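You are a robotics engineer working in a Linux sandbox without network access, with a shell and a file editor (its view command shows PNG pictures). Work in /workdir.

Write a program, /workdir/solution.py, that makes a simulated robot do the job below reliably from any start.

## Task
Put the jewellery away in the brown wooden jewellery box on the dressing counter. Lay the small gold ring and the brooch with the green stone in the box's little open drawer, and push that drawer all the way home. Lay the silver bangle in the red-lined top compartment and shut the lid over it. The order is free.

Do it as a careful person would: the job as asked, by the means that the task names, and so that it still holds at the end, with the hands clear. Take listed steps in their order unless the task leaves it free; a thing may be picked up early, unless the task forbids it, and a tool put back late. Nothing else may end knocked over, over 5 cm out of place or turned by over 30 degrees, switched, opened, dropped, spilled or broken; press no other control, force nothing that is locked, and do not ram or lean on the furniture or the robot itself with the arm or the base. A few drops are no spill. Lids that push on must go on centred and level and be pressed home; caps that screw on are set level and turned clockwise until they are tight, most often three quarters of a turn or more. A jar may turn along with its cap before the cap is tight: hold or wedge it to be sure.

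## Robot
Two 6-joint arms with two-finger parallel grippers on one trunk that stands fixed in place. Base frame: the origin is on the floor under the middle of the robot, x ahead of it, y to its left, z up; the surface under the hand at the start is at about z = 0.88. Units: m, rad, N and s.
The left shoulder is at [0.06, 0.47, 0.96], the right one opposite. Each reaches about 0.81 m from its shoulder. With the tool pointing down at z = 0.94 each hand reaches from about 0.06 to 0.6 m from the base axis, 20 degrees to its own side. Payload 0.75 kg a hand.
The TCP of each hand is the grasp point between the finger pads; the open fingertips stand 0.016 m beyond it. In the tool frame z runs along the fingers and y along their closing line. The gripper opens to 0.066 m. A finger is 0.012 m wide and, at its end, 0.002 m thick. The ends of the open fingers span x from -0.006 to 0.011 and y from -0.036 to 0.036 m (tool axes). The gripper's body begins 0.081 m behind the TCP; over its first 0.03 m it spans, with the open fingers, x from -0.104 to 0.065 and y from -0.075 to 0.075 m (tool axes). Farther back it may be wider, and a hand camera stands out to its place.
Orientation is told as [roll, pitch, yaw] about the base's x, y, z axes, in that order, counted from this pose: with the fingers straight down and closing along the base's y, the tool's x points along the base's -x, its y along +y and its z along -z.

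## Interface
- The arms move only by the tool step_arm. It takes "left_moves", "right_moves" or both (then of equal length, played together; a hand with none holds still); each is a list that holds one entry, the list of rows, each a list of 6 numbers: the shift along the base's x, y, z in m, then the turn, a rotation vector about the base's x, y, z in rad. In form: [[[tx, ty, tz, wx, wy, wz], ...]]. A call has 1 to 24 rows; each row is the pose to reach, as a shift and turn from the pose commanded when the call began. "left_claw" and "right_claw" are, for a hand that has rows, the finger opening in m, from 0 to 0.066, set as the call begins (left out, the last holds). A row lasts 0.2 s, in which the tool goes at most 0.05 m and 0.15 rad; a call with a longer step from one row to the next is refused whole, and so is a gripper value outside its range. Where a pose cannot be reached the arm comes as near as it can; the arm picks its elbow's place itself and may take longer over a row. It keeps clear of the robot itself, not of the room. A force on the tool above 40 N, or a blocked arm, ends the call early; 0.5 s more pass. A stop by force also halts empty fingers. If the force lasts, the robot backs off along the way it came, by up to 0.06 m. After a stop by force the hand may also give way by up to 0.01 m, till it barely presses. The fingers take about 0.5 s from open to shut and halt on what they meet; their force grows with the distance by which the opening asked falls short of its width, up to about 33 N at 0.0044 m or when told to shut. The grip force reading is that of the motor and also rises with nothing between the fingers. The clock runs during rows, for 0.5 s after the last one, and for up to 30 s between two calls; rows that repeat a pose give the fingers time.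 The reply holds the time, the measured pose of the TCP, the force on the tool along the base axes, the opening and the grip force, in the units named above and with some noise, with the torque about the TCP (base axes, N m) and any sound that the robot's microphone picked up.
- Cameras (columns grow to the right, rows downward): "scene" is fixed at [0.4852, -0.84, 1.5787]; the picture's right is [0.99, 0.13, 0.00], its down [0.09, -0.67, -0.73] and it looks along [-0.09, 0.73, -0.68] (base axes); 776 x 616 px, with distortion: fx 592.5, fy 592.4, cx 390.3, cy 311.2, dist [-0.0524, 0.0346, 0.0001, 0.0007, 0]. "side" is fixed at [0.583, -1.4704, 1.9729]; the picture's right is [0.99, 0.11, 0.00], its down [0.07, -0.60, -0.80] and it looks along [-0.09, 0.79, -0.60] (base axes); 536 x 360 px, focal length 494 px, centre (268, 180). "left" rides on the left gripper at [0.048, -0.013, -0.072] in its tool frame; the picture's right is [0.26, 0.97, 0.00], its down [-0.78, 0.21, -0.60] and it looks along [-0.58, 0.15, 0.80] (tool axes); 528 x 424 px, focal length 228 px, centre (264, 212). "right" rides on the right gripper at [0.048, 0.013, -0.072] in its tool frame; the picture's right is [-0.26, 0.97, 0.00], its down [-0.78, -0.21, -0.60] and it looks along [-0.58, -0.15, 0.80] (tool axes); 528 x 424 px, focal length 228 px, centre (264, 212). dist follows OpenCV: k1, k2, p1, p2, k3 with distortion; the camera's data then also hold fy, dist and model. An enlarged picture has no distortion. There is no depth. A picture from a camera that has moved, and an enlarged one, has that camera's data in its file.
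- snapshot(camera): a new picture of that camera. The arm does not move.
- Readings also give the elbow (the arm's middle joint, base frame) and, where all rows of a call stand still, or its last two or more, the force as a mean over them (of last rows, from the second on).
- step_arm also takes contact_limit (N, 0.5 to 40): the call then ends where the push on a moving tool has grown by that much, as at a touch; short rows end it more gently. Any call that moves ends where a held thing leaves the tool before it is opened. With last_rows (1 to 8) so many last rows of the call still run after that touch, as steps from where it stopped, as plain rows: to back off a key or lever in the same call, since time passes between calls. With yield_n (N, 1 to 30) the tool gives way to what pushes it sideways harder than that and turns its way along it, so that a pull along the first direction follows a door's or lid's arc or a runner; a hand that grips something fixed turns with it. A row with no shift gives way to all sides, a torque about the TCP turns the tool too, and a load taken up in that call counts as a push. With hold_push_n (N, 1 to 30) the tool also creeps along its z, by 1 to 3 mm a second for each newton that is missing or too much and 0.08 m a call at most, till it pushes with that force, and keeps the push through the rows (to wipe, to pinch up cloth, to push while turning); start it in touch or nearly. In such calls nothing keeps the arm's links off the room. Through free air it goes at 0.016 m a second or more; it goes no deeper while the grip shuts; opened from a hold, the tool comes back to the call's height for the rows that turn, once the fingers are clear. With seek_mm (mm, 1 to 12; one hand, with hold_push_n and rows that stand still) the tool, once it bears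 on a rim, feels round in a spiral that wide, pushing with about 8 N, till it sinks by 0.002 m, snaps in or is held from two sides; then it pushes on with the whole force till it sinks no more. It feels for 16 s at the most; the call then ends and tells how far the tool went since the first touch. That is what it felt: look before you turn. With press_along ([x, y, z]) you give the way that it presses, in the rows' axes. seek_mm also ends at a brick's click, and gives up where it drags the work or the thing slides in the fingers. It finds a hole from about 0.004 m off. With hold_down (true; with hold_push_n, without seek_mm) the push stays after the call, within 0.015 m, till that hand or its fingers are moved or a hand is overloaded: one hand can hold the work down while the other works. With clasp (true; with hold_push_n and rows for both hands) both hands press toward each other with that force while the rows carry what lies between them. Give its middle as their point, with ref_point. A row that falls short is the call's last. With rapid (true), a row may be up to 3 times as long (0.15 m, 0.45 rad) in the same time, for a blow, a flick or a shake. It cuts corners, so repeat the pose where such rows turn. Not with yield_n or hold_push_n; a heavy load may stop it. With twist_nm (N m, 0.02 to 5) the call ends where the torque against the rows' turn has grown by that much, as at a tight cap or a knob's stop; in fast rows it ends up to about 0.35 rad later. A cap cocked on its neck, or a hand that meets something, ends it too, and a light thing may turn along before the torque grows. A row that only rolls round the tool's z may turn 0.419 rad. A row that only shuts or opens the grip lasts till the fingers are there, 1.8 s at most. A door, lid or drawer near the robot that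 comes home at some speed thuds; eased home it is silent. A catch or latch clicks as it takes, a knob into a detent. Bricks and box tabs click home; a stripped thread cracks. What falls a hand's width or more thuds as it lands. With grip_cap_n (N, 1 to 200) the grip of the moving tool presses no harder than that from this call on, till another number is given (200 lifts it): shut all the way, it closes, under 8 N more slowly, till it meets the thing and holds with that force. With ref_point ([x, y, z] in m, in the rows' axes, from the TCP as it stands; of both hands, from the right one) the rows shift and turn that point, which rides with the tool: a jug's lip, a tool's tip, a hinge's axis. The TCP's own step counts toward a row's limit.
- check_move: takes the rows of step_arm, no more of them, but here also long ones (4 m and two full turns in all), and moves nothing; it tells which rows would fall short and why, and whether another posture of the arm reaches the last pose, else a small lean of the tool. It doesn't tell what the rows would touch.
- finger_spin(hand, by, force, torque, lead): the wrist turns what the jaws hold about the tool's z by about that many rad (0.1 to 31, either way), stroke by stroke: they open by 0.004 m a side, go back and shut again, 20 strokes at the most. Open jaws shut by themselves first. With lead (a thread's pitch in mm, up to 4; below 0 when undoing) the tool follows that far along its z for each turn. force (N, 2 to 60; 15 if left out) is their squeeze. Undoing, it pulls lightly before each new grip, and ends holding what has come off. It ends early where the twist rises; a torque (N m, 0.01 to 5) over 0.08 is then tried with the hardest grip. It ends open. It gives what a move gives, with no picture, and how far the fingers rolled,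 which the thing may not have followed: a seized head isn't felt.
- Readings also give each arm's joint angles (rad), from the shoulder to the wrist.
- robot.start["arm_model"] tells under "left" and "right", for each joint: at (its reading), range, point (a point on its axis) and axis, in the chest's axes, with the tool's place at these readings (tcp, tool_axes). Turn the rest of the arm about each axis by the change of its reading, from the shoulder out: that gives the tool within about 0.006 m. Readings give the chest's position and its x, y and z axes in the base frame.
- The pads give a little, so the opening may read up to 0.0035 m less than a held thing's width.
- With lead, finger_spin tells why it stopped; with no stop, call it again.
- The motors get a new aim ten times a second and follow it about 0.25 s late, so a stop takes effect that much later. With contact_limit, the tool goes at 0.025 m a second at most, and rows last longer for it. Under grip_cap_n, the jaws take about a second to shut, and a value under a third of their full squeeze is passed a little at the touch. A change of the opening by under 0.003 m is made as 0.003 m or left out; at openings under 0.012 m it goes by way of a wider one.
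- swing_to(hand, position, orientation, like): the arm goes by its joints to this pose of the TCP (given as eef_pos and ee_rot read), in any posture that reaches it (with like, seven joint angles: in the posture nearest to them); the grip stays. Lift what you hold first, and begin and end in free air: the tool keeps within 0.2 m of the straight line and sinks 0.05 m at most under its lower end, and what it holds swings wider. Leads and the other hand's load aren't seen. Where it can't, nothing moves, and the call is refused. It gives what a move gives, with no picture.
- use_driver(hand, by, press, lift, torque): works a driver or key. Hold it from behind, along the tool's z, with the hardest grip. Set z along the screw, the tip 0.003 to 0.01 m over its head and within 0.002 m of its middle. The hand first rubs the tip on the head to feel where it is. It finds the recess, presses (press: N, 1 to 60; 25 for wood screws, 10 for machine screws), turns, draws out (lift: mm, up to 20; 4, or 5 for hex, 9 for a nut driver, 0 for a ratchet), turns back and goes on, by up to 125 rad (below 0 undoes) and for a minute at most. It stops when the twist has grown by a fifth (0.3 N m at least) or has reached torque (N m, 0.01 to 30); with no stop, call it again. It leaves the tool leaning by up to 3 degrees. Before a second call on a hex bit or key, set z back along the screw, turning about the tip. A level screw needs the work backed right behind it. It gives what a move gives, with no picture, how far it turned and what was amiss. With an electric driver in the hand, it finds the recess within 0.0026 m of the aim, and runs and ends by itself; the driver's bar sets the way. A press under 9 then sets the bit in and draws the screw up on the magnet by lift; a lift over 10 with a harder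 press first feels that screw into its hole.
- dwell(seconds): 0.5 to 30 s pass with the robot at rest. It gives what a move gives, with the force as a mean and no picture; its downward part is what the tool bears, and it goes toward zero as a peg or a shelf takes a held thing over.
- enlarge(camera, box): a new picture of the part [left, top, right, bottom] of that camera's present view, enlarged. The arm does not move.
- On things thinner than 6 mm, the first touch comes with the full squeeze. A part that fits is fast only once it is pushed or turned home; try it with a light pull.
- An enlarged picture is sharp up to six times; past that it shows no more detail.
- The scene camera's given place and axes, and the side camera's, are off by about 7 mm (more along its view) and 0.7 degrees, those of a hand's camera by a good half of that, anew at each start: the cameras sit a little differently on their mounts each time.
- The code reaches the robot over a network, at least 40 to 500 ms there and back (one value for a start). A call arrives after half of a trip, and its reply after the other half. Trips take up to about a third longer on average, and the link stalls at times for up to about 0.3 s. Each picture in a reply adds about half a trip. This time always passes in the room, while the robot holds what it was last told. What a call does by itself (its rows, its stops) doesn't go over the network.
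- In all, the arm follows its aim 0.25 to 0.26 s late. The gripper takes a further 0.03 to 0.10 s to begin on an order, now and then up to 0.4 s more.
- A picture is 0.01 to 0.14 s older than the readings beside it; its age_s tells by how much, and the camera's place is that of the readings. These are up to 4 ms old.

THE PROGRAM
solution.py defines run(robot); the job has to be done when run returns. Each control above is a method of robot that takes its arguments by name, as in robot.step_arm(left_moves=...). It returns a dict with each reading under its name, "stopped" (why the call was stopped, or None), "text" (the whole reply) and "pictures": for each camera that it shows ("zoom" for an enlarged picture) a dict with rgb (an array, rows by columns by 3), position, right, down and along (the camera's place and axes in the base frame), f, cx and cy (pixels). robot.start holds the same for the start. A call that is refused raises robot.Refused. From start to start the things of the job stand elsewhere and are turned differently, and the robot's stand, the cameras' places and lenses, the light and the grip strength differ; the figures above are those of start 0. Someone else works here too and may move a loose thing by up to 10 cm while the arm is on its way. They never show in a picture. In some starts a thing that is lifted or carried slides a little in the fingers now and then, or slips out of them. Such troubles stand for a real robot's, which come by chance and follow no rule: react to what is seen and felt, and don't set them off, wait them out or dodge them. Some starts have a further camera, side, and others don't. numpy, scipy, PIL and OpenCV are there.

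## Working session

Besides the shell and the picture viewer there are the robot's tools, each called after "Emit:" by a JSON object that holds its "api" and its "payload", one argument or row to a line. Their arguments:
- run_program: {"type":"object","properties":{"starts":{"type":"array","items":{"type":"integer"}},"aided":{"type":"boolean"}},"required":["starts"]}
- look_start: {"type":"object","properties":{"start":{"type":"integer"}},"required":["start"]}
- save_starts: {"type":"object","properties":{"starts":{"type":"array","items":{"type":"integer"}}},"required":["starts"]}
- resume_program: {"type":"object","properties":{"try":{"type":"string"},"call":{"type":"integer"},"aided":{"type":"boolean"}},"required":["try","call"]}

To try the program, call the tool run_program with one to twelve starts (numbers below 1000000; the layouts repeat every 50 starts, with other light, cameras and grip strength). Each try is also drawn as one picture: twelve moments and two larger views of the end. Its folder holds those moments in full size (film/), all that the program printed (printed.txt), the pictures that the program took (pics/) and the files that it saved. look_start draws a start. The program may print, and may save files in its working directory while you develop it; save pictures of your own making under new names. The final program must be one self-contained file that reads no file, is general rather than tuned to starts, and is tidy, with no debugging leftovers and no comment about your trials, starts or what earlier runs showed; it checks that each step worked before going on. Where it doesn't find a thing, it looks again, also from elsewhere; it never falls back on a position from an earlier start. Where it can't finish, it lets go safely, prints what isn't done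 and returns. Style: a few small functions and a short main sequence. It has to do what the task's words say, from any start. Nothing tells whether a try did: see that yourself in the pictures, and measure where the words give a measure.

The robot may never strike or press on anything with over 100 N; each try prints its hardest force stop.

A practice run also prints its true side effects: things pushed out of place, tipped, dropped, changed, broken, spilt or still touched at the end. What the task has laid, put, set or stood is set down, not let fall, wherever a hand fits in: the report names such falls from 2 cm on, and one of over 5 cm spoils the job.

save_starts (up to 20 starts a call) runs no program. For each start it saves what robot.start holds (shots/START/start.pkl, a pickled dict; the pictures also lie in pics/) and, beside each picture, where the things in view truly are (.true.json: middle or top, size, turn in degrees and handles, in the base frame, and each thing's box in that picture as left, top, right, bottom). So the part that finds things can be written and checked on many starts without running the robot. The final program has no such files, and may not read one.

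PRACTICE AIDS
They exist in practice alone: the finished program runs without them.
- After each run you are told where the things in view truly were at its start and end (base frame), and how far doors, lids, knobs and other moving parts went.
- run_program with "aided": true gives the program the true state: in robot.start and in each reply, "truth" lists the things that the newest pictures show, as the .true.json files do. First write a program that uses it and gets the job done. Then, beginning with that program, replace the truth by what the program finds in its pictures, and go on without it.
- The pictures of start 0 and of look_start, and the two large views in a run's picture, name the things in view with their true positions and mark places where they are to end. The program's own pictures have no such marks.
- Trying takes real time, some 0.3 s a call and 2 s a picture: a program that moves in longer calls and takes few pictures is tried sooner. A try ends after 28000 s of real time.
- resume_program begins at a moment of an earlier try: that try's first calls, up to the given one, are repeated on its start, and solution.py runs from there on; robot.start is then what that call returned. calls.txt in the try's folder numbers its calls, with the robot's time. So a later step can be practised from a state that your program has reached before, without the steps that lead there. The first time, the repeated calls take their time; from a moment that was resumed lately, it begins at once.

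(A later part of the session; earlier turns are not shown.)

```bash
cd /workdir; cat src/10_head.py src/20_pictures.py src/30_box.py
```

```text
"""Put the jewellery away: ring and brooch into the drawer, bangle into the top, both shut.

The fixed camera finds the box, the pieces and the clutter. Each hand then learns where it truly is
by fitting a model of the box to its own camera's pictures. Hand poses and paths are chosen by a
search for reach and clearance. A piece goes to the left hand by way of the counter where the right
one cannot reach into the box.

Poses are (p, R): the point between the fingertips and the tool's axes. The box's own frame has its
origin on the counter under its middle, x toward its front and z up.
"""
from copy import copy
from dataclasses import astuple, dataclass, replace
from functools import partial

import cv2
import numpy as np
from scipy import ndimage
from scipy.spatial.transform import Rotation

COUNTER = 0.88
UP = np.array([0.0, 0.0, 1.0])


class Trouble(Exception):
    """A step did not work; the main sequence looks afresh and tries again."""


def turn(vector):
    """Rotation matrices of rotation vectors."""
    vector = np.asarray(vector, float)
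    return Rotation.from_rotvec(vector.reshape(-1, 3)).as_matrix().reshape(vector.shape + (3,))


def about(axis, angle):
    """Rotation matrices about the x (0), y (1) or z (2) axis."""
    return turn(np.multiply.outer(angle, np.eye(3)[axis]))


def norm(vector):
    return np.linalg.norm(vector, axis=-1)


def grid(*axes):
    """All combinations of the values, one to a row."""
    return np.stack(np.meshgrid(*axes, indexing="ij"), -1).reshape(-1, len(axes))


def circle(count):
    """Level unit vectors all round."""
    return about(2, np.arange(count) * 2 * np.pi / count)[:, :, 0]


# ---------------------------------------------------------------- pictures

@dataclass
class View:
    """A picture with its pinhole camera. Its layers are log brightness, log red/green, log green/blue."""
    layers: np.ndarray
    p: np.ndarray
    R: np.ndarray
    f: float
    centre: np.ndarray
    clear: np.ndarray

    def project(self, points):
        local = (points - self.p) @ self.R
        return self.centre + self.f * local[..., :2] / np.maximum(local[..., 2:], 1e-3)

    def rays(self, pixels):
        flat = (pixels - self.centre) / self.f
        return np.concatenate([flat, np.ones_like(flat[..., :1])], -1) @ self.R.T

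    def sample(self, image, pixels, outside=0.0):
        """Values of an image at an array of pixels (rows, columns, 2)."""
        at = np.clip(pixels - 0.5, -9, 9999).astype(np.float32)
        return cv2.remap(image, at, None, cv2.INTER_LINEAR, borderValue=outside)

    def from_above(self, low, size, step):
        """The level plane through the corner low, indexed [x, y]: its layers and where it is seen."""
        cells = np.stack(np.meshgrid(*[np.arange(0, s, step) for s in size], [0.0], indexing="ij"), -1)
        pixels = self.project(low + cells[:, :, 0])
        shrink = self.f * step / norm(low + [size[0] / 2, size[1] / 2, 0] - self.p)
        layers = cv2.GaussianBlur(self.layers, (0, 0), max(0.35 * shrink, 0.3))
        return self.sample(layers, pixels), self.sample(self.clear, pixels) > 0.99


def whiteness(rgb):
    """The colour cast of a picture, from its bright parts that are not burnt out."""
    pixels = rgb[::3, ::3].reshape(-1, 3).astype(np.float32)
    pixels = pixels[(pixels.min(1) > 0.7 * pixels.max(1)) & (pixels.min(1) > 110) & (pixels.max(1) < 250)]
    return np.median(pixels / pixels.mean(1, keepdims=True), 0) if len(pixels) > 100 else np.ones(3, np.float32)


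def make_view(picture, white=None):
    rgb, f, cx, cy = (picture[key] for key in ("rgb", "f", "cx", "cy"))
    if picture.get("dist") is not None:
        given, wanted = (np.array([[f, 0, cx - 0.5], [0, fy, cy - 0.5], [0, 0, 1]]) for fy in (picture["fy"], f))
        rgb = cv2.undistort(rgb, given, np.array(picture["dist"]), None, wanted)
    white = whiteness(rgb) if white is None else white
    colour = cv2.GaussianBlur(rgb.astype(np.float32), (0, 0), 0.6) / white + 8
    logs = np.log(colour)
    layers = np.dstack([np.log(colour.mean(2)), logs[..., 0] - logs[..., 1], logs[..., 1] - logs[..., 2]])
    axes = Rotation.from_matrix(np.array([picture[key] for key in ("right", "down", "along")]).T).as_matrix()
    return View(layers, np.array(picture["position"], float), axes, f, np.array([cx, cy]),
                np.ones(rgb.shape[:2], np.float32))


def ramp(value, low, high):
    """0 at low, 1 at high."""
    return np.clip((value - low) / (high - low), 0, 1)


def strongest_steps(strength, offsets, reach):
    """For each row of edge strengths along a line: the place and height of its best peak near the middle."""
    rows = np.arange(len(strength))
    peak = np.clip((strength * np.exp(-0.5 * (offsets / reach) ** 2)).argmax(1), 1, len(offsets) - 2)
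    before, top, after = (strength[rows, peak + k] for k in (-1, 0, 1))
    part = np.clip(0.5 * (before - after) / np.minimum(before - 2 * top + after, -1e-9), -0.5, 0.5)
    return offsets[peak] + part * (offsets[1] - offsets[0]), top


def refine(state, spread, aim, find_edges, reaches):
    """Adjust a state so that model points fall on the edges found for them, as a Kalman update.

    aim(state, points) gives their pixels; find_edges(state, reach) gives the points, the edges' pixels
    and normals, and how many were looked for. Returns the state, its spread and the share that fit.
    """
    prior, firmness, count = state, np.linalg.inv(spread), len(state)
    for reach in reaches:
        points, pixels, normals, sought = find_edges(state, reach)
        if len(points) < 15:
            return prior, spread, 0.0
        noise = max(reach / 4, 0.8)
        for _ in range(3):
            miss = ((pixels - aim(state, points)) * normals).sum(1)
            slopes = np.array([(aim(state + 1e-5 * e, points) - aim(state, points)) for e in np.eye(count)])
            slopes = (slopes * normals).sum(2).T / 1e-5
            change = np.zeros(count)
            for width in (4, 2, 1, 1, 1):
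                weights = 1 / (1 + ((miss - slopes @ change) / (width * noise)) ** 2) ** 2 / (4 * noise) ** 2
                total = firmness + slopes.T @ (slopes * weights[:, None])
                change = np.linalg.solve(total, slopes.T @ (weights * miss) + firmness @ (prior - state))
            state = state + change
    return state, np.linalg.inv(total), (np.abs(miss - slopes @ change) < 1.5).sum() / sought


# ---------------------------------------------------------------- the box

WOOD, LINING = 1, 2
HINGE = np.array([-0.048, 0.0, 0.069])
DRAWER_FLOOR, TOP_FLOOR, LID_TOP, FRONT = 0.011, 0.039, 0.0775, 0.0485
DRAWER_OUT, LID_UP = 0.06, np.radians(85)
NARROWING = (20, 14, 9, 6, 4, 3)


@dataclass
class Box:
    """Where the box stands, how far its drawer is out and how far its lid is up."""
    x: float
    y: float
    yaw: float
    drawer: float = DRAWER_OUT
    lid: float = LID_UP

    @property
    def axes(self):
        return about(2, self.yaw)

    @property
    def state(self):
        return np.array(astuple(self))

    def within_stops(self):
        return replace(self, drawer=np.clip(self.drawer, 0, DRAWER_OUT), lid=np.clip(self.lid, 0, LID_UP))

    def world(self, local):
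        return np.asarray(local) @ self.axes.T + [self.x, self.y, COUNTER]

    def local(self, points):
        return (points - np.array([self.x, self.y, COUNTER])) @ self.axes

    def parts(self):
        """Blocks as (middle, half size, axes, material): the two floors, the walls, the drawer, its knob, the lid."""
        def block(xs, ys, zs, material=WOOD, axes=np.eye(3), origin=0):
            low, high = np.array([xs, ys, zs]).T
            return self.world(origin + axes @ (low + high) / 2), (high - low) / 2, self.axes @ axes, material

        deep, wide, face, tray = (-0.048, 0.048), (-0.08, 0.08), FRONT + self.drawer, (-0.072, 0.072)
        return [block((-0.042, 0.042), (-0.074, 0.074), (0.03, TOP_FLOOR), LINING),
                block((0, face), tray, (0.007, DRAWER_FLOOR)),
                block(deep, wide, (0, 0.03)),
                block((-0.048, -0.042), wide, (0, 0.068)),
                block((0.042, 0.048), wide, (0.03, 0.068)),
                block(deep, (-0.08, -0.074), (0, 0.068)),
                block(deep, (0.074, 0.08), (0, 0.068)),
                block((face - 0.004, face), tray, (0.007, 0.032)),
                block((0, face), (-0.072, -0.068), (0.007, 0.032)),
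                block((0, face), (0.068, 0.072), (0.007, 0.032)),
                block((face, face + 0.015), (-0.004, 0.004), (0.016, 0.024)),
                block((0.0025, 0.1015), (-0.0795, 0.0795), (0.0005, 0.0085), WOOD, about(1, -self.lid), HINGE)]

    def cast(self, origin, rays):
        """Depth and material (0 for none) of what each ray meets first."""
        depth, materials = np.full(len(rays), np.inf), np.zeros(len(rays), int)
        for middle, half, axes, material in self.parts():
            start, pace = (origin - middle) @ axes, 1 / (rays @ axes + 1e-12)
            a, b = (-half - start) * pace, (half - start) * pace
            enter, leave = np.minimum(a, b).max(1), np.maximum(a, b).min(1)
            hit = (enter < leave) & (enter > 0) & (enter < depth)
            depth[hit], materials[hit] = enter[hit], material
        return depth, materials

    def height_under(self, point):
        """The height over the counter of the topmost surface at a place."""
        return max(0.3 - self.cast(np.r_[point[:2], COUNTER + 0.3], -UP[None])[0][0], 0.0)

    def distance(self, points):
        """Signed distance of points from the box, its two floors left out."""
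        flat, best = points.reshape(-1, 3), np.full(points.size // 3, np.inf)
        near = norm(flat - self.world([0.02, 0, 0.06])) < 0.25
        close = flat[near].astype(np.float32)
        for middle, half, axes, _ in self.parts()[2:]:
            x, y, z = (np.abs((close - np.float32(middle)) @ np.float32(axes)) - np.float32(half)).T
            outside = np.sqrt(np.maximum(x, 0) ** 2 + np.maximum(y, 0) ** 2 + np.maximum(z, 0) ** 2)
            best[near] = np.minimum(best[near], outside + np.minimum(np.maximum(np.maximum(x, y), z), 0))
        return np.minimum(best, 0.1).reshape(points.shape[:-1])

    def outline(self, view):
        """Points where wood borders on something else in a view: the points, outward normals, parts."""
        points, ways, owners = [], [], []
        for number, (middle, half, axes, _) in enumerate(self.parts()):
            for k in np.flatnonzero(half > 0.0035):
                ends = [[-h, h] for h in half]
                ends[k] = np.linspace(-half[k], half[k], max(int(half[k] / 0.0015), 7))[1:-1]
                points.append(middle + grid(*ends) @ axes.T)
                ways.append(np.tile(axes[:, k], (len(points[-1]), 1)))
                owners.append(np.full(len(points[-1]), number))
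        points, ways, owners = (np.concatenate(a) for a in (points, ways, owners))
        pixels, depth = view.project(points), (points - view.p) @ view.R[:, 2]
        normals = (view.project(points + 1e-4 * ways) - pixels)[:, ::-1] * [1, -1]
        normals /= norm(normals)[:, None] + 1e-12
        (near_a, a), (near_b, b) = (self.cast(view.p, view.rays(pixels + s * normals)) for s in (0.03, -0.03))
        keep = ((a == WOOD) != (b == WOOD)) & (np.abs(np.minimum(near_a, near_b) - depth) < 0.001)
        return points[keep], (normals * np.where(a == WOOD, -1, 1)[:, None])[keep], owners[keep]


def wood_and_lining(view):
    _, red, yellow = np.moveaxis(view.layers, 2, 0)
    lining = ramp(red - 1.5 * yellow, 0.2, 0.45) * ramp(view.layers[..., 0], 4.9, 4.7)
    return ramp(yellow, 0.08, 0.3) * ramp(red, 0.05, 0.18) * (1 - lining), lining


def box_edges(view, box, wood, reach):
    """Search across the box's outline for the wood's edge: points, their parts, pixels, normals, number sought."""
    points, normals, owners = box.outline(view)
    if not len(points):
        return points, owners, normals, normals, 1
    offsets = np.arange(-reach - 2, reach + 2.1, 0.5)
    pixels = view.project(points)
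    lines = pixels[:, None] + offsets[:, None] * normals[:, None]
    clear = view.sample(view.clear, lines) > 0.99
    strength = -ndimage.gaussian_filter1d(view.sample(wood, lines), 2, order=1, axis=1)
    if reach < 7:
        slope = ndimage.gaussian_filter1d(view.sample(np.exp(view.layers[..., 0]), lines), 1.5, order=1, axis=1)
        strength = np.where(ndimage.maximum_filter1d(strength, 5, axis=1) > 0.02, strength + np.abs(slope) / 60, 0)
    shift, height = strongest_steps(strength * clear, offsets, reach)
    sought = clear[:, len(offsets) // 2]
    good = sought & (height > 0.035)
    return points[good], owners[good], (pixels + shift[:, None] * normals)[good], normals[good], max(sought.sum(), 1)


def match_box(view, box, wood, lining, reach):
    """Slide the box's picture over a view by up to reach pixels: the best score and that shift."""
    corners = view.project(np.array([m + (grid(*[[-1, 1]] * 3) * h) @ a.T for m, h, a, _ in box.parts()]))
    limit = np.array(wood.shape[::-1])
    low, high = np.clip(corners.min((0, 1)), -20, limit), np.clip(corners.max((0, 1)), 0, limit + 20)
    step = max((high - low).max() / 45, 1.0)
    count = int(reach / step) + 1
    xs, ys = (np.arange(low[k] - (count + 4) * step, high[k] + (count + 4) * step, step) for k in (0, 1))
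    pixels = np.dstack(np.meshgrid(xs, ys))
    inner = pixels[count:-count, count:-count]
    material = box.cast(view.p, view.rays(inner.reshape(-1, 2)))[1].reshape(inner.shape[:2])
    rim = ndimage.binary_dilation(material > 0, iterations=3) & (material == 0)
    score = 0
    for image, kind in ((wood, WOOD), (lining, LINING)):
        seen = view.sample(cv2.GaussianBlur((image - 0.3) * view.clear, (0, 0), step / 2), pixels)
        pattern = np.where(material == kind, 1.0, np.where((material > 0) | rim, -0.5, 0.0))
        score = score + cv2.matchTemplate(seen, pattern.astype(np.float32), cv2.TM_CCORR)
    row, column = np.unravel_index(score.argmax(), score.shape)
    return score.max() / max((material > 0).sum(), 1), (np.array([column, row]) - count) * step


def slide(view, box, shift):
    """The box moved over the counter so that its picture shifts by so many pixels."""
    middle = box.world([0, 0, 0.05])
    ray = view.rays(view.project(middle) + shift)
    x, y, _ = view.p + ray * (middle[2] - view.p[2]) / ray[2]
    return replace(box, x=x, y=y)


def search_box(view, like):
    """The rough pose of the box anywhere in a view, its drawer and lid standing as in like."""
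    wood, lining = wood_and_lining(view)
    low, step = np.array([0.12, -0.6, COUNTER + 0.05]), 0.005
    above = replace(view, layers=np.dstack([wood, lining, wood]).astype(np.float32)).from_above(low, (0.5, 1.2), step)[0]
    heat = cv2.GaussianBlur(above[..., 0] + 3 * above[..., 1], (0, 0), 8)
    peaks = np.argwhere((heat == ndimage.maximum_filter(heat, 21)) & (heat > 0.5 * heat.max()))
    best = (-1, like)
    for cell in sorted(peaks, key=lambda c: -heat[tuple(c)])[:3]:
        x, y = low[:2] + cell * step
        for yaw in np.arange(0, 2 * np.pi, np.pi / 15):
            box = replace(like, x=x, y=y, yaw=yaw)
            score, shift = match_box(view, box, wood, lining, 0.07 * view.f / norm(box.world(0 * UP) - view.p))
            if score > best[0]:
                best = (score, slide(view, box, shift))
    return best[1]


def fit_outline(unpack, state, spread, reaches):
    """Fit a state, of which unpack makes a box and a view, to the box's outline in that view.

    The longest reaches slide the box's whole picture. Returns what refine does.
    """
    wood, lining = wood_and_lining(unpack(state)[1])

    def find_edges(state, reach):
        box, view = unpack(state)
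        if reach > 30:
            points, _, owners = box.outline(view)
            pixels = view.project(points) + match_box(view, box, wood, lining, reach)[1]
            edges = pixels, np.eye(2)[np.arange(len(points)) % 2], len(points)
        else:
            points, owners, *edges = box_edges(view, box, wood, reach)
        middles, _, axes, _ = map(np.array, zip(*box.parts()))
        return np.c_[np.einsum("ni,nij->nj", points - middles[owners], axes[owners]), owners], *edges

    def aim(state, points):
        box, view = unpack(state)
        middles, _, axes, _ = map(np.array, zip(*box.parts()))
        owners = points[:, 3].astype(int)
        return view.project(middles[owners] + np.einsum("nij,nj->ni", axes[owners], points[:, :3]))

    return refine(state, spread, aim, find_edges, reaches)


def fit_box(view, box):
    """Fit the box to a fixed camera's view, which may be a little off itself. Also gives the share that fits."""
    anchor = box.world([0, 0, 0.05])

    def unpack(state):
        swing = turn(state[5:8])
        return Box(*state[:5]), replace(view, R=swing @ view.R, p=anchor + (1 + state[8]) * swing @ (view.p - anchor))

    spread = np.diag(np.array([0.02, 0.02, 0.2, 0.002, 0.02, 0.008, 0.008, 1e-4, 0.008]) ** 2)
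    state, _, share = fit_outline(unpack, np.r_[box.state, 0, 0, 0, 0], spread, NARROWING)
    return Box(*state[:5]).within_stops(), share
```

```bash
cd /workdir; cat src/40_pieces.py src/50_arm.py
```

```text
# ---------------------------------------------------------------- the pieces

@dataclass(frozen=True)
class Kind:
    """A piece's sizes: outer radius, half height, width where it is gripped, grip point's way from the middle."""
    name: str
    radius: float
    half: float
    width: float
    offset: float


RING = Kind("ring", 0.0125, 0.003, 0.025, 0.0)
BROOCH = Kind("brooch", 0.0175, 0.003, 0.035, 0.0)
BANGLE = Kind("bangle", 0.0365, 0.0045, 0.009, 0.032)


def apart(a, b):
    """How much two colours differ."""
    return norm((a - b) * np.float32([0.5, 1, 1]))


def likeness(kind, layers, seen, step):
    """For each cell of a view from above, 0 to 1: how much it looks like the middle of that piece."""
    layers = cv2.GaussianBlur(layers, (0, 0), 0.0009 / step)
    layers[~seen] = np.nan
    margin = int(0.045 / step) + 1
    padded = np.pad(layers, ((margin, margin), (margin, margin), (0, 0)), constant_values=np.nan)

    def at(offset):
        i, j = np.round(offset[:2] / step).astype(int) + margin
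        return padded[i:i + seen.shape[0], j:j + seen.shape[1]]

    def ring(way):
        hole, band, beside = (at(r * way) for r in (0.002, 0.0095, 0.0165))
        hole, band, beside = (c[..., 2] - 0.5 * np.abs(c[..., 1] - 0.2) for c in (hole, band, beside))
        return ramp(band - beside, 0, 0.3), ramp(band - hole, -0.15, 0.2)

    def brooch(way):
        stone, disc, edge, beside = (at(r * way) for r in (0.002, 0.011, 0.0155, 0.0215))
        copper = np.maximum(disc[..., 1], edge[..., 1])
        green = ramp(copper - stone[..., 1], 0.05, 0.5) * ramp(stone[..., 1], 0.2, 0.05) * ramp(copper, 0.05, 0.25)
        return green * ramp(stone[..., 2], -0.15, -0.03), ramp((edge - beside)[..., 1:].sum(2), -0.03, 0.35)

    def bangle(way):
        inner, inside, outside = (at(r * way) for r in (0.016, 0.023, 0.040))
        ridge = np.fmax.reduce([np.minimum(apart(band, inside), apart(band, outside))
                                * ramp(np.abs(band[..., 1:]).sum(2), 0.6, 0.3)
                                for band in (at(r * way) for r in (0.0295, 0.032, 0.0345))])
        return ramp(ridge, 0.02, 0.2), ramp(apart(inner, inside) + 0.5 * apart(inside, outside), 0.45, 0.1)

    marks = np.array([{RING: ring, BROOCH: brooch, BANGLE: bangle}[kind](way) for way in circle(20)])
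    return (np.nansum(marks, 0) / np.maximum(np.isfinite(marks).sum(0), 14)).prod(0)


def spot_piece(view, kind, middle, reach, step=0.001):
    """The likeliest places of a piece within reach (x, y) of a point, at its height: [(score, place), ...]."""
    half = np.asarray(reach) + kind.radius + np.array([0.006, 0.006])
    low = middle - np.r_[half, 0]
    score = cv2.GaussianBlur(likeness(kind, *view.from_above(low, 2 * half, step), step), (0, 0), 0.0008 / step)
    found = []
    for cell in np.argwhere((score == ndimage.maximum_filter(score, int(0.03 / step))) & (score > 0.05)):
        near = tuple(slice(max(c - int(0.005 / step), 0), c + int(0.005 / step) + 1) for c in cell)
        exact = ndimage.center_of_mass(np.maximum(score[near] - 0.75 * score[tuple(cell)], 0))
        found.append((float(score[tuple(cell)]), low + step * np.r_[exact[0] + near[0].start, exact[1] + near[1].start, 0]))
    return sorted(found, key=lambda pair: -pair[0])


def snags(view, kind, place, ways):
    """For each level direction from a piece, the cost of what lies where a finger would come down."""
    step, half = 0.001, np.array([0.06, 0.06, 0.0])
    layers, seen = view.from_above(place - half + kind.half * UP, 2 * half[:2], step)
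    busy = np.where(seen, ramp(edginess(cv2.GaussianBlur(layers, (0, 0), 1)), 0.015, 0.06), 0.3)
    out, aside = grid(kind.radius + np.arange(0.004, 0.0131, 0.001), np.arange(-0.007, 0.0071, 0.001)).T
    spots = half + ways[:, None] * out[:, None] + np.cross(UP, ways)[:, None] * aside[:, None]
    return 8 * ndimage.map_coordinates(busy, np.moveaxis(spots[..., :2] / step, -1, 0), order=1).mean(1)


@dataclass
class Load:
    """A piece in the hand: its middle and its axes in the tool's axes."""
    kind: Kind
    middle: np.ndarray
    axes: np.ndarray

    def rim(self):
        return self.middle + self.kind.radius * circle(8) @ self.axes.T


# ---------------------------------------------------------------- the arms

UPPER_ARM, FOREARM = 0.30585, 0.3
TIP = np.array([0.0028, 0.0, 0.0155])
HAND = TIP + [0, 0, 0.1998]
DOWN = np.diag([-1.0, 1.0, -1.0])
FLANGE = about(1, np.pi / 2)
LOWEST = np.array([-2.0, -0.7, 0.4, -1.9, 0.35, -2.85])
HIGHEST = np.array([2.0, 1.35, 2.2, 1.9, 2.05, 2.85])
# A joint rests short of its aim by its sag, and by its slack against the way it last went.
SAG = np.array([0, -0.021, -0.0055, 0, -0.0015, 0])
SLACK = np.array([0.002, 0.0175, 0.008, 0.0025, 0.003, 0.003])
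OPEN = 0.066
# Sections of a finger: way back from its tip, least and greatest x, inner and outer face from the pad.
FINGER = np.array([[0.0, -0.005, 0.005, 0.0, 0.0016],
                   [0.02, -0.012, 0.012, 0.002, 0.010],
                   [0.035, -0.018, 0.017, 0.003, 0.017],
                   [0.05, -0.024, 0.022, 0.0045, 0.022],
                   [0.068, -0.031, 0.027, 0.006, 0.026],
                   [0.085, -0.031, 0.027, 0.0, 0.026]])


def forward(q):
    """Elbow, wrist and tip as seen from the shoulder, and the tool's axes, for joint angles."""
    upper = about(2, q[..., 0]) @ about(1, q[..., 1])
    fore = upper @ about(1, q[..., 2] - np.pi / 2)
    R = fore @ about(0, q[..., 3]) @ about(1, q[..., 4]) @ about(0, q[..., 5]) @ FLANGE
    elbow = UPPER_ARM * upper[..., 2]
    wrist = elbow + FOREARM * fore[..., 0]
    return elbow, wrist, wrist + R @ HAND, R


def inverse(p, R):
    """Joint angles for a pose as seen from the shoulder. The elbow is straight where it is out of reach."""
    x, y, z = np.moveaxis(p - R @ HAND, -1, 0)
    bend = np.arccos(np.clip((x * x + y * y + z * z - UPPER_ARM ** 2 - FOREARM ** 2) / (2 * UPPER_ARM * FOREARM), -1, 1))
    rise = np.arctan2(z, np.hypot(x, y)) + np.arctan2(FOREARM * np.sin(bend), UPPER_ARM + FOREARM * np.cos(bend))
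    waist = np.arctan2(y, x)
    M = about(1, rise - bend) @ about(2, -waist) @ R @ FLANGE.T
    return np.stack([waist, np.pi / 2 - rise, bend, np.arctan2(M[..., 1, 0], -M[..., 2, 0]),
                     np.arccos(np.clip(M[..., 0, 0], -1, 1)), np.arctan2(M[..., 0, 1], M[..., 0, 2])], -1)


def finger_points(opening, pitch):
    """Points on the corners of both fingers, from the tip, in the tool's axes: (2, n, 3)."""
    back = np.linspace(0, FINGER[-1, 0], int(FINGER[-1, 0] / pitch) + 1)
    least, most, inner, outer = (np.interp(back, FINGER[:, 0], column) for column in FINGER.T[1:])
    one = np.concatenate([np.c_[x, y + opening / 2, -back] for x in (least, most) for y in (inner, outer)])
    return np.array([one, one * [1, -1, 1]])


def hand_balls(opening, pitch):
    """Balls that make up a hand: their middles, from the tip, in the tool's axes, and their radii."""
    fingers = finger_points(opening, pitch).reshape(-1, 3)
    groups = [(fingers, 0.0),
              (grid([-0.012, 0.008], np.linspace(-0.064, 0.064, 9), [-0.102]), 0.016),
              (grid([-0.022, 0.018], [-0.03, 0, 0.03], [-0.102]), 0.017),
              (grid([0.051], [-0.012, 0.012], [-0.098]), 0.017),
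              (grid([-0.075, -0.098], [-0.011, 0.011], [-0.115, -0.138]), 0.019),
              (grid([0.0], [0.0], [-0.14, -0.175, -0.215]), 0.042)]
    return np.concatenate([g for g, _ in groups]), np.concatenate([np.full(len(g), r) for g, r in groups])


class Arm:
    """One arm. Its joint angles q and its base are the true ones, as far as the pictures have told them."""

    def __init__(self, robot, name):
        self.robot, self.name = robot, name
        self.side = 1 if name == "left" else -1
        self.shoulder = np.array([0.06, 0.47 * self.side, 0.96])
        self.rest = np.array([0.9 * self.side, -0.35, 1.6, 0, 1.75, 0])
        self.error = np.zeros(9)
        self.spread = np.diag(np.r_[0.025, 0.02, 0.02, 0.06, 0.06, 0.06, 0.012, 0.012, 0.004] ** 2)
        self.lag, self.way = SAG, np.zeros(6)
        self.read(robot.start)
        self.aim, self.load, self.other, self.knows_box = self.reading, None, None, False
        self.lens_given = np.array([0.0483, -0.0125 * self.side, -0.0729]) - TIP
        self.lens_axes = about(2, -0.2593 * self.side) @ about(1, -0.6397) @ about(2, np.pi / 2)
        self.lens, self.lens_spread = self.lens_given, np.eye(3) * 0.004 ** 2
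        self.white = whiteness(robot.start["pictures"][name]["rgb"])
        self.find_lens(make_view(robot.start["pictures"][name], self.white))

    @property
    def q(self):
        return self.reading + self.error[:6]

    @property
    def base(self):
        return self.shoulder + self.error[6:]

    @property
    def parked(self):
        return norm(self.q - self.rest) < 0.3

    def pose(self, q=None):
        _, _, p, R = forward(self.q if q is None else q)
        return self.base + p, R

    def joints(self, p, R):
        return inverse(p - self.base, R)

    def balls(self, q, opening, pitch=0.017):
        """Balls that make up the hand and the forearm, the larger the farther from the tip: middles and radii."""
        elbow, wrist, p, R = forward(q)
        hand, radii = hand_balls(opening, pitch)
        radii = np.r_[radii + np.minimum(0.006 - 0.08 * hand[:, 2], 0.02), np.full(8, 0.06)]
        forearm = wrist[..., None, :] + np.linspace(0.12, 1, 8)[:, None] * (elbow - wrist)[..., None, :]
        hand = p[..., None, :] + hand @ np.swapaxes(R, -1, -2)
        return self.base + np.concatenate([hand, forearm], -2), radii

    def read(self, reply):
        R = Rotation.from_euler("xyz", reply[self.name + "_ee_rot"]).as_matrix() @ DOWN
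        self.reading = inverse(reply[self.name + "_eef_pos"] + R @ TIP - self.shoulder, R)
        self.opening = reply[self.name + "_gripper_width"]
        moment = np.cross(reply[self.name + "_eef_pos"] - self.shoulder, reply[self.name + "_contact_force"])
        self.lifting_torque = -(moment + reply[self.name + "_torque"]) @ about(2, self.reading[0])[:, 1]

    def reset_aim(self):
        """Command the present pose outright, so that the rows to come count from a known one."""
        _, _, p, R = forward(self.reading)
        self.aim = self.reading
        self.read(self.robot.swing_to(hand=self.name, position=(self.shoulder + p - R @ TIP).tolist(),
                                      orientation=Rotation.from_matrix(R @ DOWN).as_euler("xyz").tolist()))

    def send(self, aims, **options):
        """Command joint angles, one set to a row."""
        for first in range(0, len(aims), 24):
            _, _, p, R = forward(np.r_[[self.aim], aims[first:first + 24]])
            p = p - R @ TIP
            rows = np.c_[p[1:] - p[0], Rotation.from_matrix(R[1:] @ R[0].T).as_rotvec()]
            reply = self.robot.step_arm(**{self.name + "_moves": [rows.tolist()]}, **options)
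            self.aim = aims[first:first + 24][-1]
            self.read(reply)
            if reply["stopped"]:
                self.aim, self.way = self.reading, np.zeros(6)
                raise Trouble(f"the {self.name} arm was stopped: {reply['stopped']}")

    def move(self, path, speed=1.0, learn=True):
        """Follow joint angles. The aim leads each joint by its friction and by the lag seen so far."""
        here, aims = self.q, [self.aim]
        for q in path:
            self.way = np.where(np.abs(q - here) > 0.003, np.sign(q - here), self.way)
            lead = self.lag + SLACK * self.way - self.error[:6]
            aims.extend(np.linspace(here, q, 8) + lead)
            here = q
        _, _, p, R = forward(np.array(aims))
        turns = Rotation.from_matrix(R[1:] @ np.swapaxes(R[:-1], 1, 2)).magnitude()
        clock = np.r_[0, np.cumsum(np.maximum(norm(np.diff(p, axis=0)) / 0.045, turns / 0.14))] / speed
        ticks = np.linspace(0, clock[-1], int(clock[-1]) + 2)[1:]
        self.send(np.array([np.interp(ticks, clock, joint) for joint in np.transpose(aims)]).T)
        if norm(self.pose()[0] - self.pose(here)[0]) > 0.03:
            self.reset_aim()
            raise Trouble(f"the {self.name} arm fell short")
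        if learn:
            self.lag = np.clip(self.lag + 0.5 * (here - self.q), SAG - 0.025, SAG + 0.025)

    def go(self, p, R, within=0.003, tries=4, speed=0.4):
        """Go a short way to a pose and correct until the tip is within so much of it."""
        for _ in range(tries):
            self.move([self.joints(p, R)], speed)
            if norm((self.pose()[0] - p) * [1, 1, 0.6]) < within:
                break

    def lift(self, height):
        p, R = self.pose()
        self.move([np.clip(self.joints(p + height * UP, R), LOWEST - 0.1, HIGHEST + 0.1)], 0.4, learn=False)

    def grip(self, opening):
        self.send(np.array([self.aim] * 2), **{self.name + "_claw": opening})

    def place_view(self, view, error):
        """A view of the hand camera put where it is for a given error of the readings."""
        _, _, p, R = forward(self.reading + error[:6])
        return replace(view, p=self.shoulder + error[6:] + p + R @ self.lens, R=R @ self.lens_axes)

    def look(self):
        """A view from the hand camera with the fingers blanked out."""
        view = make_view(self.robot.snapshot(camera=self.name)["pictures"][self.name], self.white)
        R = view.R @ self.lens_axes.T
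        self.reading = inverse(view.p - R @ self.lens_given - self.shoulder, R)
        if self.opening > OPEN - 0.002 and np.trace(self.lens_spread) > 0.0007 ** 2:
            self.find_lens(view)
        on_hand = replace(view, p=self.lens, R=self.lens_axes)
        for finger in finger_points(self.opening, 0.017):
            hull = cv2.convexHull(on_hand.project(finger).astype(np.int32))
            cv2.fillConvexPoly(view.clear, hull, 0)
            cv2.polylines(view.clear, [hull], True, 0, int(view.f / 30))
        return self.place_view(view, self.error)

    def find_lens(self, view):
        """Learn where the camera sits on the hand from the edges of the dark, empty fingers."""
        corners = np.array([[-0.0135, 0.0023, -0.0255], [-0.0049, 0, 0], [0.0049, 0, 0], [0.0049, 0.0015, 0],
                            [0.0093, 0.0102, -0.0205]]) + [0, self.opening / 2, 0]
        lines = np.array([np.linspace(corners[a], corners[b], 16)[2:-2] for a, b in ((0, 1), (1, 2), (3, 4))])
        lines = np.concatenate([lines, lines[:, ::-1] * [1, -1, 1]])
        light = np.exp(view.layers[..., 0])

        def aim(lens, points):
            return replace(view, p=lens, R=self.lens_axes).project(points)

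        def find_edges(lens, reach):
            pixels = aim(lens, lines)
            normals = np.gradient(pixels, axis=1)[..., ::-1].reshape(-1, 2) * [1, -1]
            normals /= norm(normals)[:, None]
            pixels, offsets = pixels.reshape(-1, 2), np.arange(-reach - 2, reach + 2.1, 0.5)
            values = view.sample(light, pixels[:, None] + offsets[:, None] * normals[:, None])
            dark = ndimage.minimum_filter1d(values, 11, axis=1) < 65
            shift, height = strongest_steps(ndimage.gaussian_filter1d(values, 1.5, order=1, axis=1) * dark, offsets, reach)
            good = height > 6
            return lines.reshape(-1, 3)[good], (pixels + shift[:, None] * normals)[good], normals[good], len(good)

        lens, spread, share = refine(self.lens, self.lens_spread, aim, find_edges, (24, 14, 8, 4, 3))
        if share > 0.6:
            self.error[6:] -= self.knows_box * self.pose()[1] @ (lens - self.lens)
            self.lens, self.lens_spread = lens, spread

    def see_box(self, view, guesses):
        """Fit the best of some guesses of the box to a view, and learn the error of the readings from it.

        Where none fits well, the box may have been shifted, or its lid may have fallen shut.
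        """
        def unpack(state):
            return Box(*state[9:]), self.place_view(view, state[:9])

        def fit(box, play, reaches):
            spread = np.diag(np.r_[np.full(6, 0.004), np.full(3, 0.0015), play] ** 2)
            spread[:9, :9] += self.spread
            return fit_outline(unpack, np.r_[self.error, box.state], spread, reaches)

        near = NARROWING if self.knows_box else (80,) + NARROWING
        fits = [fit(box, [0.002, 0.002, 0.02, 0.004, 0.02], near) for box in guesses]
        if max(share for _, _, share in fits) < 0.7:
            for box in guesses + [replace(guesses[0], lid=0.0)]:
                state, spread, share = fit(box, [0.03, 0.03, 0.15, 0.01, 0.1], (80,) + NARROWING)
                fits.append((state, spread, share - 0.12))
        state, spread, share = max(fits, key=lambda fit: fit[2])
        if share < 0.4:
            raise Trouble(f"the {self.name} hand does not see the box where it was")
        self.error, self.spread, self.knows_box = state[:9], spread[:9, :9], True
        return Box(*state[9:]).within_stops()
```

```bash
cd /workdir; cat src/60_room.py src/70_plan.py
```

```text
# ---------------------------------------------------------------- the room

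MAP_LOW, MAP_SIZE, MAP_STEP = np.array([0.1, -0.8, COUNTER]), (0.7, 1.6, 0.4), 0.007


def edginess(layers):
    """How sharply the colour changes at each cell."""
    steps = np.stack(np.gradient(layers * np.float32([0.5, 1, 1]), axis=(0, 1)), -1)
    return np.sqrt((steps ** 2).sum((2, 3)))


def free_strip(view, box, cells):
    """The bare strip along the counter's front: its front edge, and its back edge for each column of cells."""
    layers = cv2.GaussianBlur(view.layers, (0, 0), 0.8)
    rough = (edginess(layers) > 0.055) | (norm(layers[..., 1:]) > 0.12) | (layers[..., 0] < 4.3)
    pixels = view.project(cells)
    boxed = (box.cast(view.p, (cells - view.p).reshape(-1, 3))[1] > 0).reshape(cells.shape[:2])
    seen = (view.sample(view.clear, pixels) > 0.99) & ~ndimage.binary_dilation(boxed, iterations=3)
    rough = seen & (view.sample(cv2.GaussianBlur(rough.astype(np.float32), (0, 0), 1.5), pixels) > 0.3)
    xs = cells[:, 0, 0]
    light = (np.exp(view.sample(layers[..., 0], pixels)) * seen).sum(1) / np.maximum(seen.sum(1), 1)
    front = xs[np.argmax(ndimage.gaussian_filter1d(light, 2, order=1) * (xs < box.x) * (xs > box.x - 0.22))]
    labels, _ = ndimage.label(ndimage.binary_closing(rough & (xs > front + 0.04)[:, None], iterations=2))
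    reach = np.array(ndimage.maximum(cells[..., 0], labels, np.arange(labels.max() + 1)))
    things = (labels > 0) & (reach[labels] > front + 0.24)
    back = np.where(things.any(0), xs[things.argmax(0)], np.inf)
    usual = np.median(back[np.isfinite(back)])
    return front, np.minimum(back, np.where(seen[np.searchsorted(xs, usual) + 3], usual + 0.04, usual))


class Room:
    """What a hand must keep clear of: the box, the counter, the things behind its bare front strip, the other arm.

    Those things are taken to rise toward the wall, but to be flat round a piece that lies in view.
    """

    def __init__(self, view, box):
        self.box, self.balls = box, []
        cells = MAP_LOW + grid(*[np.arange(0, s, MAP_STEP) for s in MAP_SIZE[:2]], [0.0])
        self.cells = cells.reshape(len(np.arange(0, MAP_SIZE[0], MAP_STEP)), -1, 3)
        self.front, back = free_strip(view, box, self.cells)
        depth = ndimage.distance_transform_edt(self.cells[..., 0] >= back) * MAP_STEP
        self.height = np.interp(depth, [0, MAP_STEP, 0.09, 0.12, 0.16, 0.25], [0, 0.05, 0.06, 0.115, 0.125, 0.3])
        self.flatten({})

    def flatten(self, pieces):
        for kind, place in pieces.items():
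            self.height[norm(self.cells[..., :2] - place[:2]) < kind.radius + 0.035] = 0
        solid = self.height[..., None] > np.arange(0, MAP_SIZE[2], MAP_STEP)
        self.field = np.float32(ndimage.distance_transform_edt(~solid) - ndimage.distance_transform_edt(solid)) * MAP_STEP

    def clutter(self, points):
        """Signed distance of points from the things at the back."""
        return ndimage.map_coordinates(self.field, np.moveaxis((points - MAP_LOW) / MAP_STEP, -1, 0), order=1, mode="nearest")

    def distance(self, points):
        least = np.minimum(np.minimum(self.box.distance(points), self.clutter(points)), points[..., 2] - COUNTER + 0.008)
        for middle, radius in self.balls:
            least = np.minimum(least, norm(points - middle) - radius)
        return least

    def having(self, box):
        """The same room with the box in another state."""
        other = copy(self)
        other.box = box
        return other

    def shared_with(self, arm, postures):
        """The same room with an arm in it, standing in any of the postures."""
        other = copy(self)
        points, radii = arm.balls(postures, arm.opening, 0.04)
        other.balls = [ball for row in points for ball in zip(row, radii + 0.01)]
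        return other

# ---------------------------------------------------------------- choosing poses and paths

YAWS, TILTS = np.radians(np.arange(0, 360, 15)), np.radians(np.arange(-45, 46, 7.5))
# The tool's axes by [yaw, roll, pitch]. Without roll the fingers close along a level line.
TURNS = about(2, YAWS)[:, None, None] @ about(0, TILTS)[:, None] @ about(1, TILTS) @ DOWN
LEVEL = TURNS[:, len(TILTS) // 2, None]
# The cost of laying a piece down askew, by the tool's [roll, pitch] and the pitch at which it was taken.
ASKEW = (np.arccos(np.cos(TILTS)[:, None, None] * np.cos(TILTS[:, None] - TILTS)) / 0.24) ** 3
SPARE = 0.012
HOVER = 0.035
RELAY_COST = 4


def cheapest(costs, what):
    """The index of the least cost, if that is bearable."""
    if not costs.min() < 40:
        raise Trouble(f"no hand can {what}")
    return np.unravel_index(costs.argmin(), costs.shape)


def strain(q):
    """The cost of a posture. It grows near the joints' ends, most of all as the elbow straightens."""
    slack = np.minimum(q - LOWEST, HIGHEST - q)
    cost = 2 * (np.maximum(1 - slack / [0.1, 0.1, 0.4, 0.8, 0.2, 0.15], 0) ** 2).sum(-1)
    return np.where(slack.min(-1) >= 0, cost, np.inf)


def rate(arm, room, p, R, opening, margin=0.0, rise=HOVER):
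    """The cost of poses, by the arm's strain there and a little above, and by lack of room."""
    q = arm.joints(p, R)
    cost = (strain(q) + strain(arm.joints(p + rise * UP, R))) / 2
    possible = np.isfinite(cost)
    points, radii = arm.balls(q[possible], opening, 0.01)
    cost[possible] += (np.maximum(radii + margin - room.distance(points), 0).max(-1) / 0.0025) ** 2
    return cost


def resting_tip(kind, place, R, middle, askew=0.0):
    """Where the tip is when a piece, held with its middle at that point of the tool, is down on a place."""
    way = (R @ middle[..., None])[..., 0]
    fingers = 0.005 * np.abs(R[..., 2, 0]) + kind.width / 2 * np.abs(R[..., 2, 1])
    way[..., 2] = -np.maximum(kind.half + kind.radius * np.sin(askew) - way[..., 2], fingers)
    return place - way


def grip_points(kind):
    """The ways to hold a piece: its middle in the tool's axes. A bangle may hang out to either side."""
    return np.array([[0, side * kind.offset, -0.0045] for side in ((1, -1) if kind.offset else (1,))])


def rate_holds(arm, room, kind, places, turns):
    """The costs of holding a piece on places, by [place, grip point, yaw, roll, pitch]."""
    p = resting_tip(kind, places[:, None, None, None, None], turns, grip_points(kind)[:, None, None, None])
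    return rate(arm, room, p, np.broadcast_to(turns, p.shape + (3,)), kind.width + SPARE)


def rate_taking(arm, room, kind, places):
    """The costs of taking a piece from places, by [place, grip point, yaw, pitch]."""
    return rate_holds(arm, room, kind, places, LEVEL)[:, :, :, 0] + (TILTS / 0.5) ** 2


def rate_laying(arm, room, kind, places):
    """The least costs of laying a piece on any of the places, by [grip point, pitch at which it is taken]."""
    return (rate_holds(arm, room, kind, places, TURNS).min((0, 2))[..., None] + ASKEW).min((1, 2))


def homes(box, kind, laid):
    """The places in the box where a piece may go, given those laid before."""
    if kind is BANGLE:
        return box.world(grid([0], [-0.02, 0, 0.02], [TOP_FLOOR]))
    places = grid(0.046 + box.drawer / 2 + np.array([0, 0.004]), [-0.04, -0.03, -0.02, 0.02, 0.03, 0.04], [DRAWER_FLOOR])
    for other in laid.values():
        places = places[norm(places - other) > 0.045]
    return box.world(places)


def is_home(box, kind, place):
    x, y, z = box.local(place)
    if kind is BANGLE:
        return abs(z - TOP_FLOOR) < 0.005 and abs(x) < 0.01 and abs(y) < 0.042
    return abs(z - DRAWER_FLOOR) < 0.005 and x < FRONT + box.drawer - kind.radius and abs(y) < 0.072 - kind.radius


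def staging_places(room, arms, loose):
    """Bare spots of the counter that are near to the given arms."""
    places = grid(np.arange(room.front + 0.07, 0.6, 0.025), np.arange(-0.35, 0.36, 0.025), [COUNTER])
    space = np.min([room.clutter(places) + 0.015, room.box.distance(places + 0.02 * UP)]
                   + [norm(places - place) - 0.03 for place in loose], 0)
    reach = np.max([norm(places - arm.base) for arm in arms], 0)
    cost = np.where(space > 0.06, np.maximum(reach, 0.45) - 0.5 * np.minimum(space, 0.1), 9)
    return places[np.argsort(cost)[:24:2]]


def choose_grip(arms, room, kind, place, view, places, loose):
    """How to take a piece so that it can be laid on one of the places, if need be by way of the counter.

    Returns the arm, the grip point, the tool's axes, and the spot where it is to be handed on or None.
    """
    rough = snags(view, kind, place, LEVEL[:, 0, 0, :, 1])
    rough = np.array([np.roll(rough, len(YAWS) // 2), rough])
    rough = rough if kind.offset else rough.max(0)
    taking = np.array([rate_taking(arm, room, kind, place[None])[0] + rough[..., None] for arm in arms])
    laying = np.array([rate_laying(arm, room, kind, places) for arm in arms])
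    spots, onward = [None], laying[None]
    if (taking.min(2) + laying).min() > taking.min() + RELAY_COST:
        spots += list(staging_places(room, arms, loose))
        there = np.array([rate_taking(arm, room, kind, np.array(spots[1:])).min(2) for arm in arms]).swapaxes(0, 1)
        onward = np.r_[onward, there + (there + laying).min((1, 2, 3), keepdims=True) + RELAY_COST]
    spot, which, side, yaw, pitch = cheapest(taking + onward[:, :, :, None], f"take the {kind.name}")
    return arms[which], grip_points(kind)[side], LEVEL[yaw, 0, pitch], spots[spot]


def choose_laying(arm, room, places):
    """The best of the places for the piece in the hand, the tool's axes there, and how far askew it comes down."""
    load = arm.load
    askew = np.arccos(np.clip(TURNS[..., 2, :] @ load.axes[:, 2], -1, 1))
    R, askew = TURNS[askew < 0.6], askew[askew < 0.6]
    p = resting_tip(load.kind, places[:, None], R, load.middle)
    cost = rate(arm, room, p, np.broadcast_to(R, p.shape + (3,)), load.kind.width + SPARE) + (askew / 0.24) ** 3
    place, best = cheapest(cost + 0.1 * norm(arm.joints(p, R) - arm.q), f"lay the {load.kind.name} down")
    return places[place], R[best], askew[best]


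def viewpoint(arm, room, target, distances, favourite):
    """Joint angles that show a target above the fingers, if possible from the favourite direction."""
    R = TURNS[::2].reshape(-1, 3, 3)
    sight = R @ arm.lens_axes @ about(0, 0.33) @ UP
    distances = np.array(distances)[:, None]
    p = target - distances[..., None] * sight - R @ arm.lens
    R = np.broadcast_to(R, p.shape + (3,))
    q = arm.joints(p, R)
    cost = rate(arm, room, p, R, OPEN, 0.03, 0) + 8 * norm(sight + favourite) ** 2 + 15 * (distances - distances[0])
    return q[cheapest(cost + 0.4 * norm(q - arm.q), "look there")]


def find_path(arm, room, goal):
    """Joint angles that lead clear of everything to the goal. A load is kept low and over the counter."""
    knots = np.linspace(arm.q, goal, 5)
    if not arm.other.parked:
        room = room.shared_with(arm.other, arm.other.q[None])
    blend = np.array([np.interp(np.linspace(0, 4, 41), range(5), e) for e in np.eye(5)]).T[1:]

    def lack_and_cost(paths):
        q = blend @ paths
        points, radii = arm.balls(q, arm.opening, 0.028)
        lack = (radii - room.distance(points)).max(-1)
        tip, R = arm.pose(q)
        cost = norm(np.diff(paths, axis=1) * [1, 1, 1, 0.7, 0.5, 0.3]).sum(1)
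        if arm.load:
            rim = tip[..., None, :] + arm.load.rim() @ np.swapaxes(R, -1, -2)
            lack = np.maximum(lack, (0.01 - room.distance(rim)).max(-1))
            cost += (12 * tip[..., 2] + 60 * np.maximum(room.front + 0.05 - tip[..., 0], 0)).mean(1)
        return lack.max(1), cost + (np.maximum(lack / 0.01 + 2, 0) ** 3).sum(1) / 8

    if not arm.load and lack_and_cost(knots[None])[0][0] < -0.02:
        return knots[1:]
    chance, best = np.random.default_rng(0), knots
    for size in 0.72 ** np.arange(9):
        noise = chance.normal(size=(70, 1, 6)) + 0.7 * chance.normal(size=(70, 5, 6))
        noise[0], noise[:, [0, -1]] = 0, 0
        paths = np.clip(best + size * noise * [0.1, 0.2, 0.2, 0.12, 0.2, 0.25], np.minimum(LOWEST, knots), np.maximum(HIGHEST, knots))
        lack, cost = lack_and_cost(paths)
        best, lack = paths[cost.argmin()], lack[cost.argmin()]
    if lack > max(0.008, 0.003 + lack_and_cost(knots[[[0] * 5, [-1] * 5]])[0].max()):
        raise Trouble(f"no clear way for the {arm.name} arm")
    return best[1:]
```

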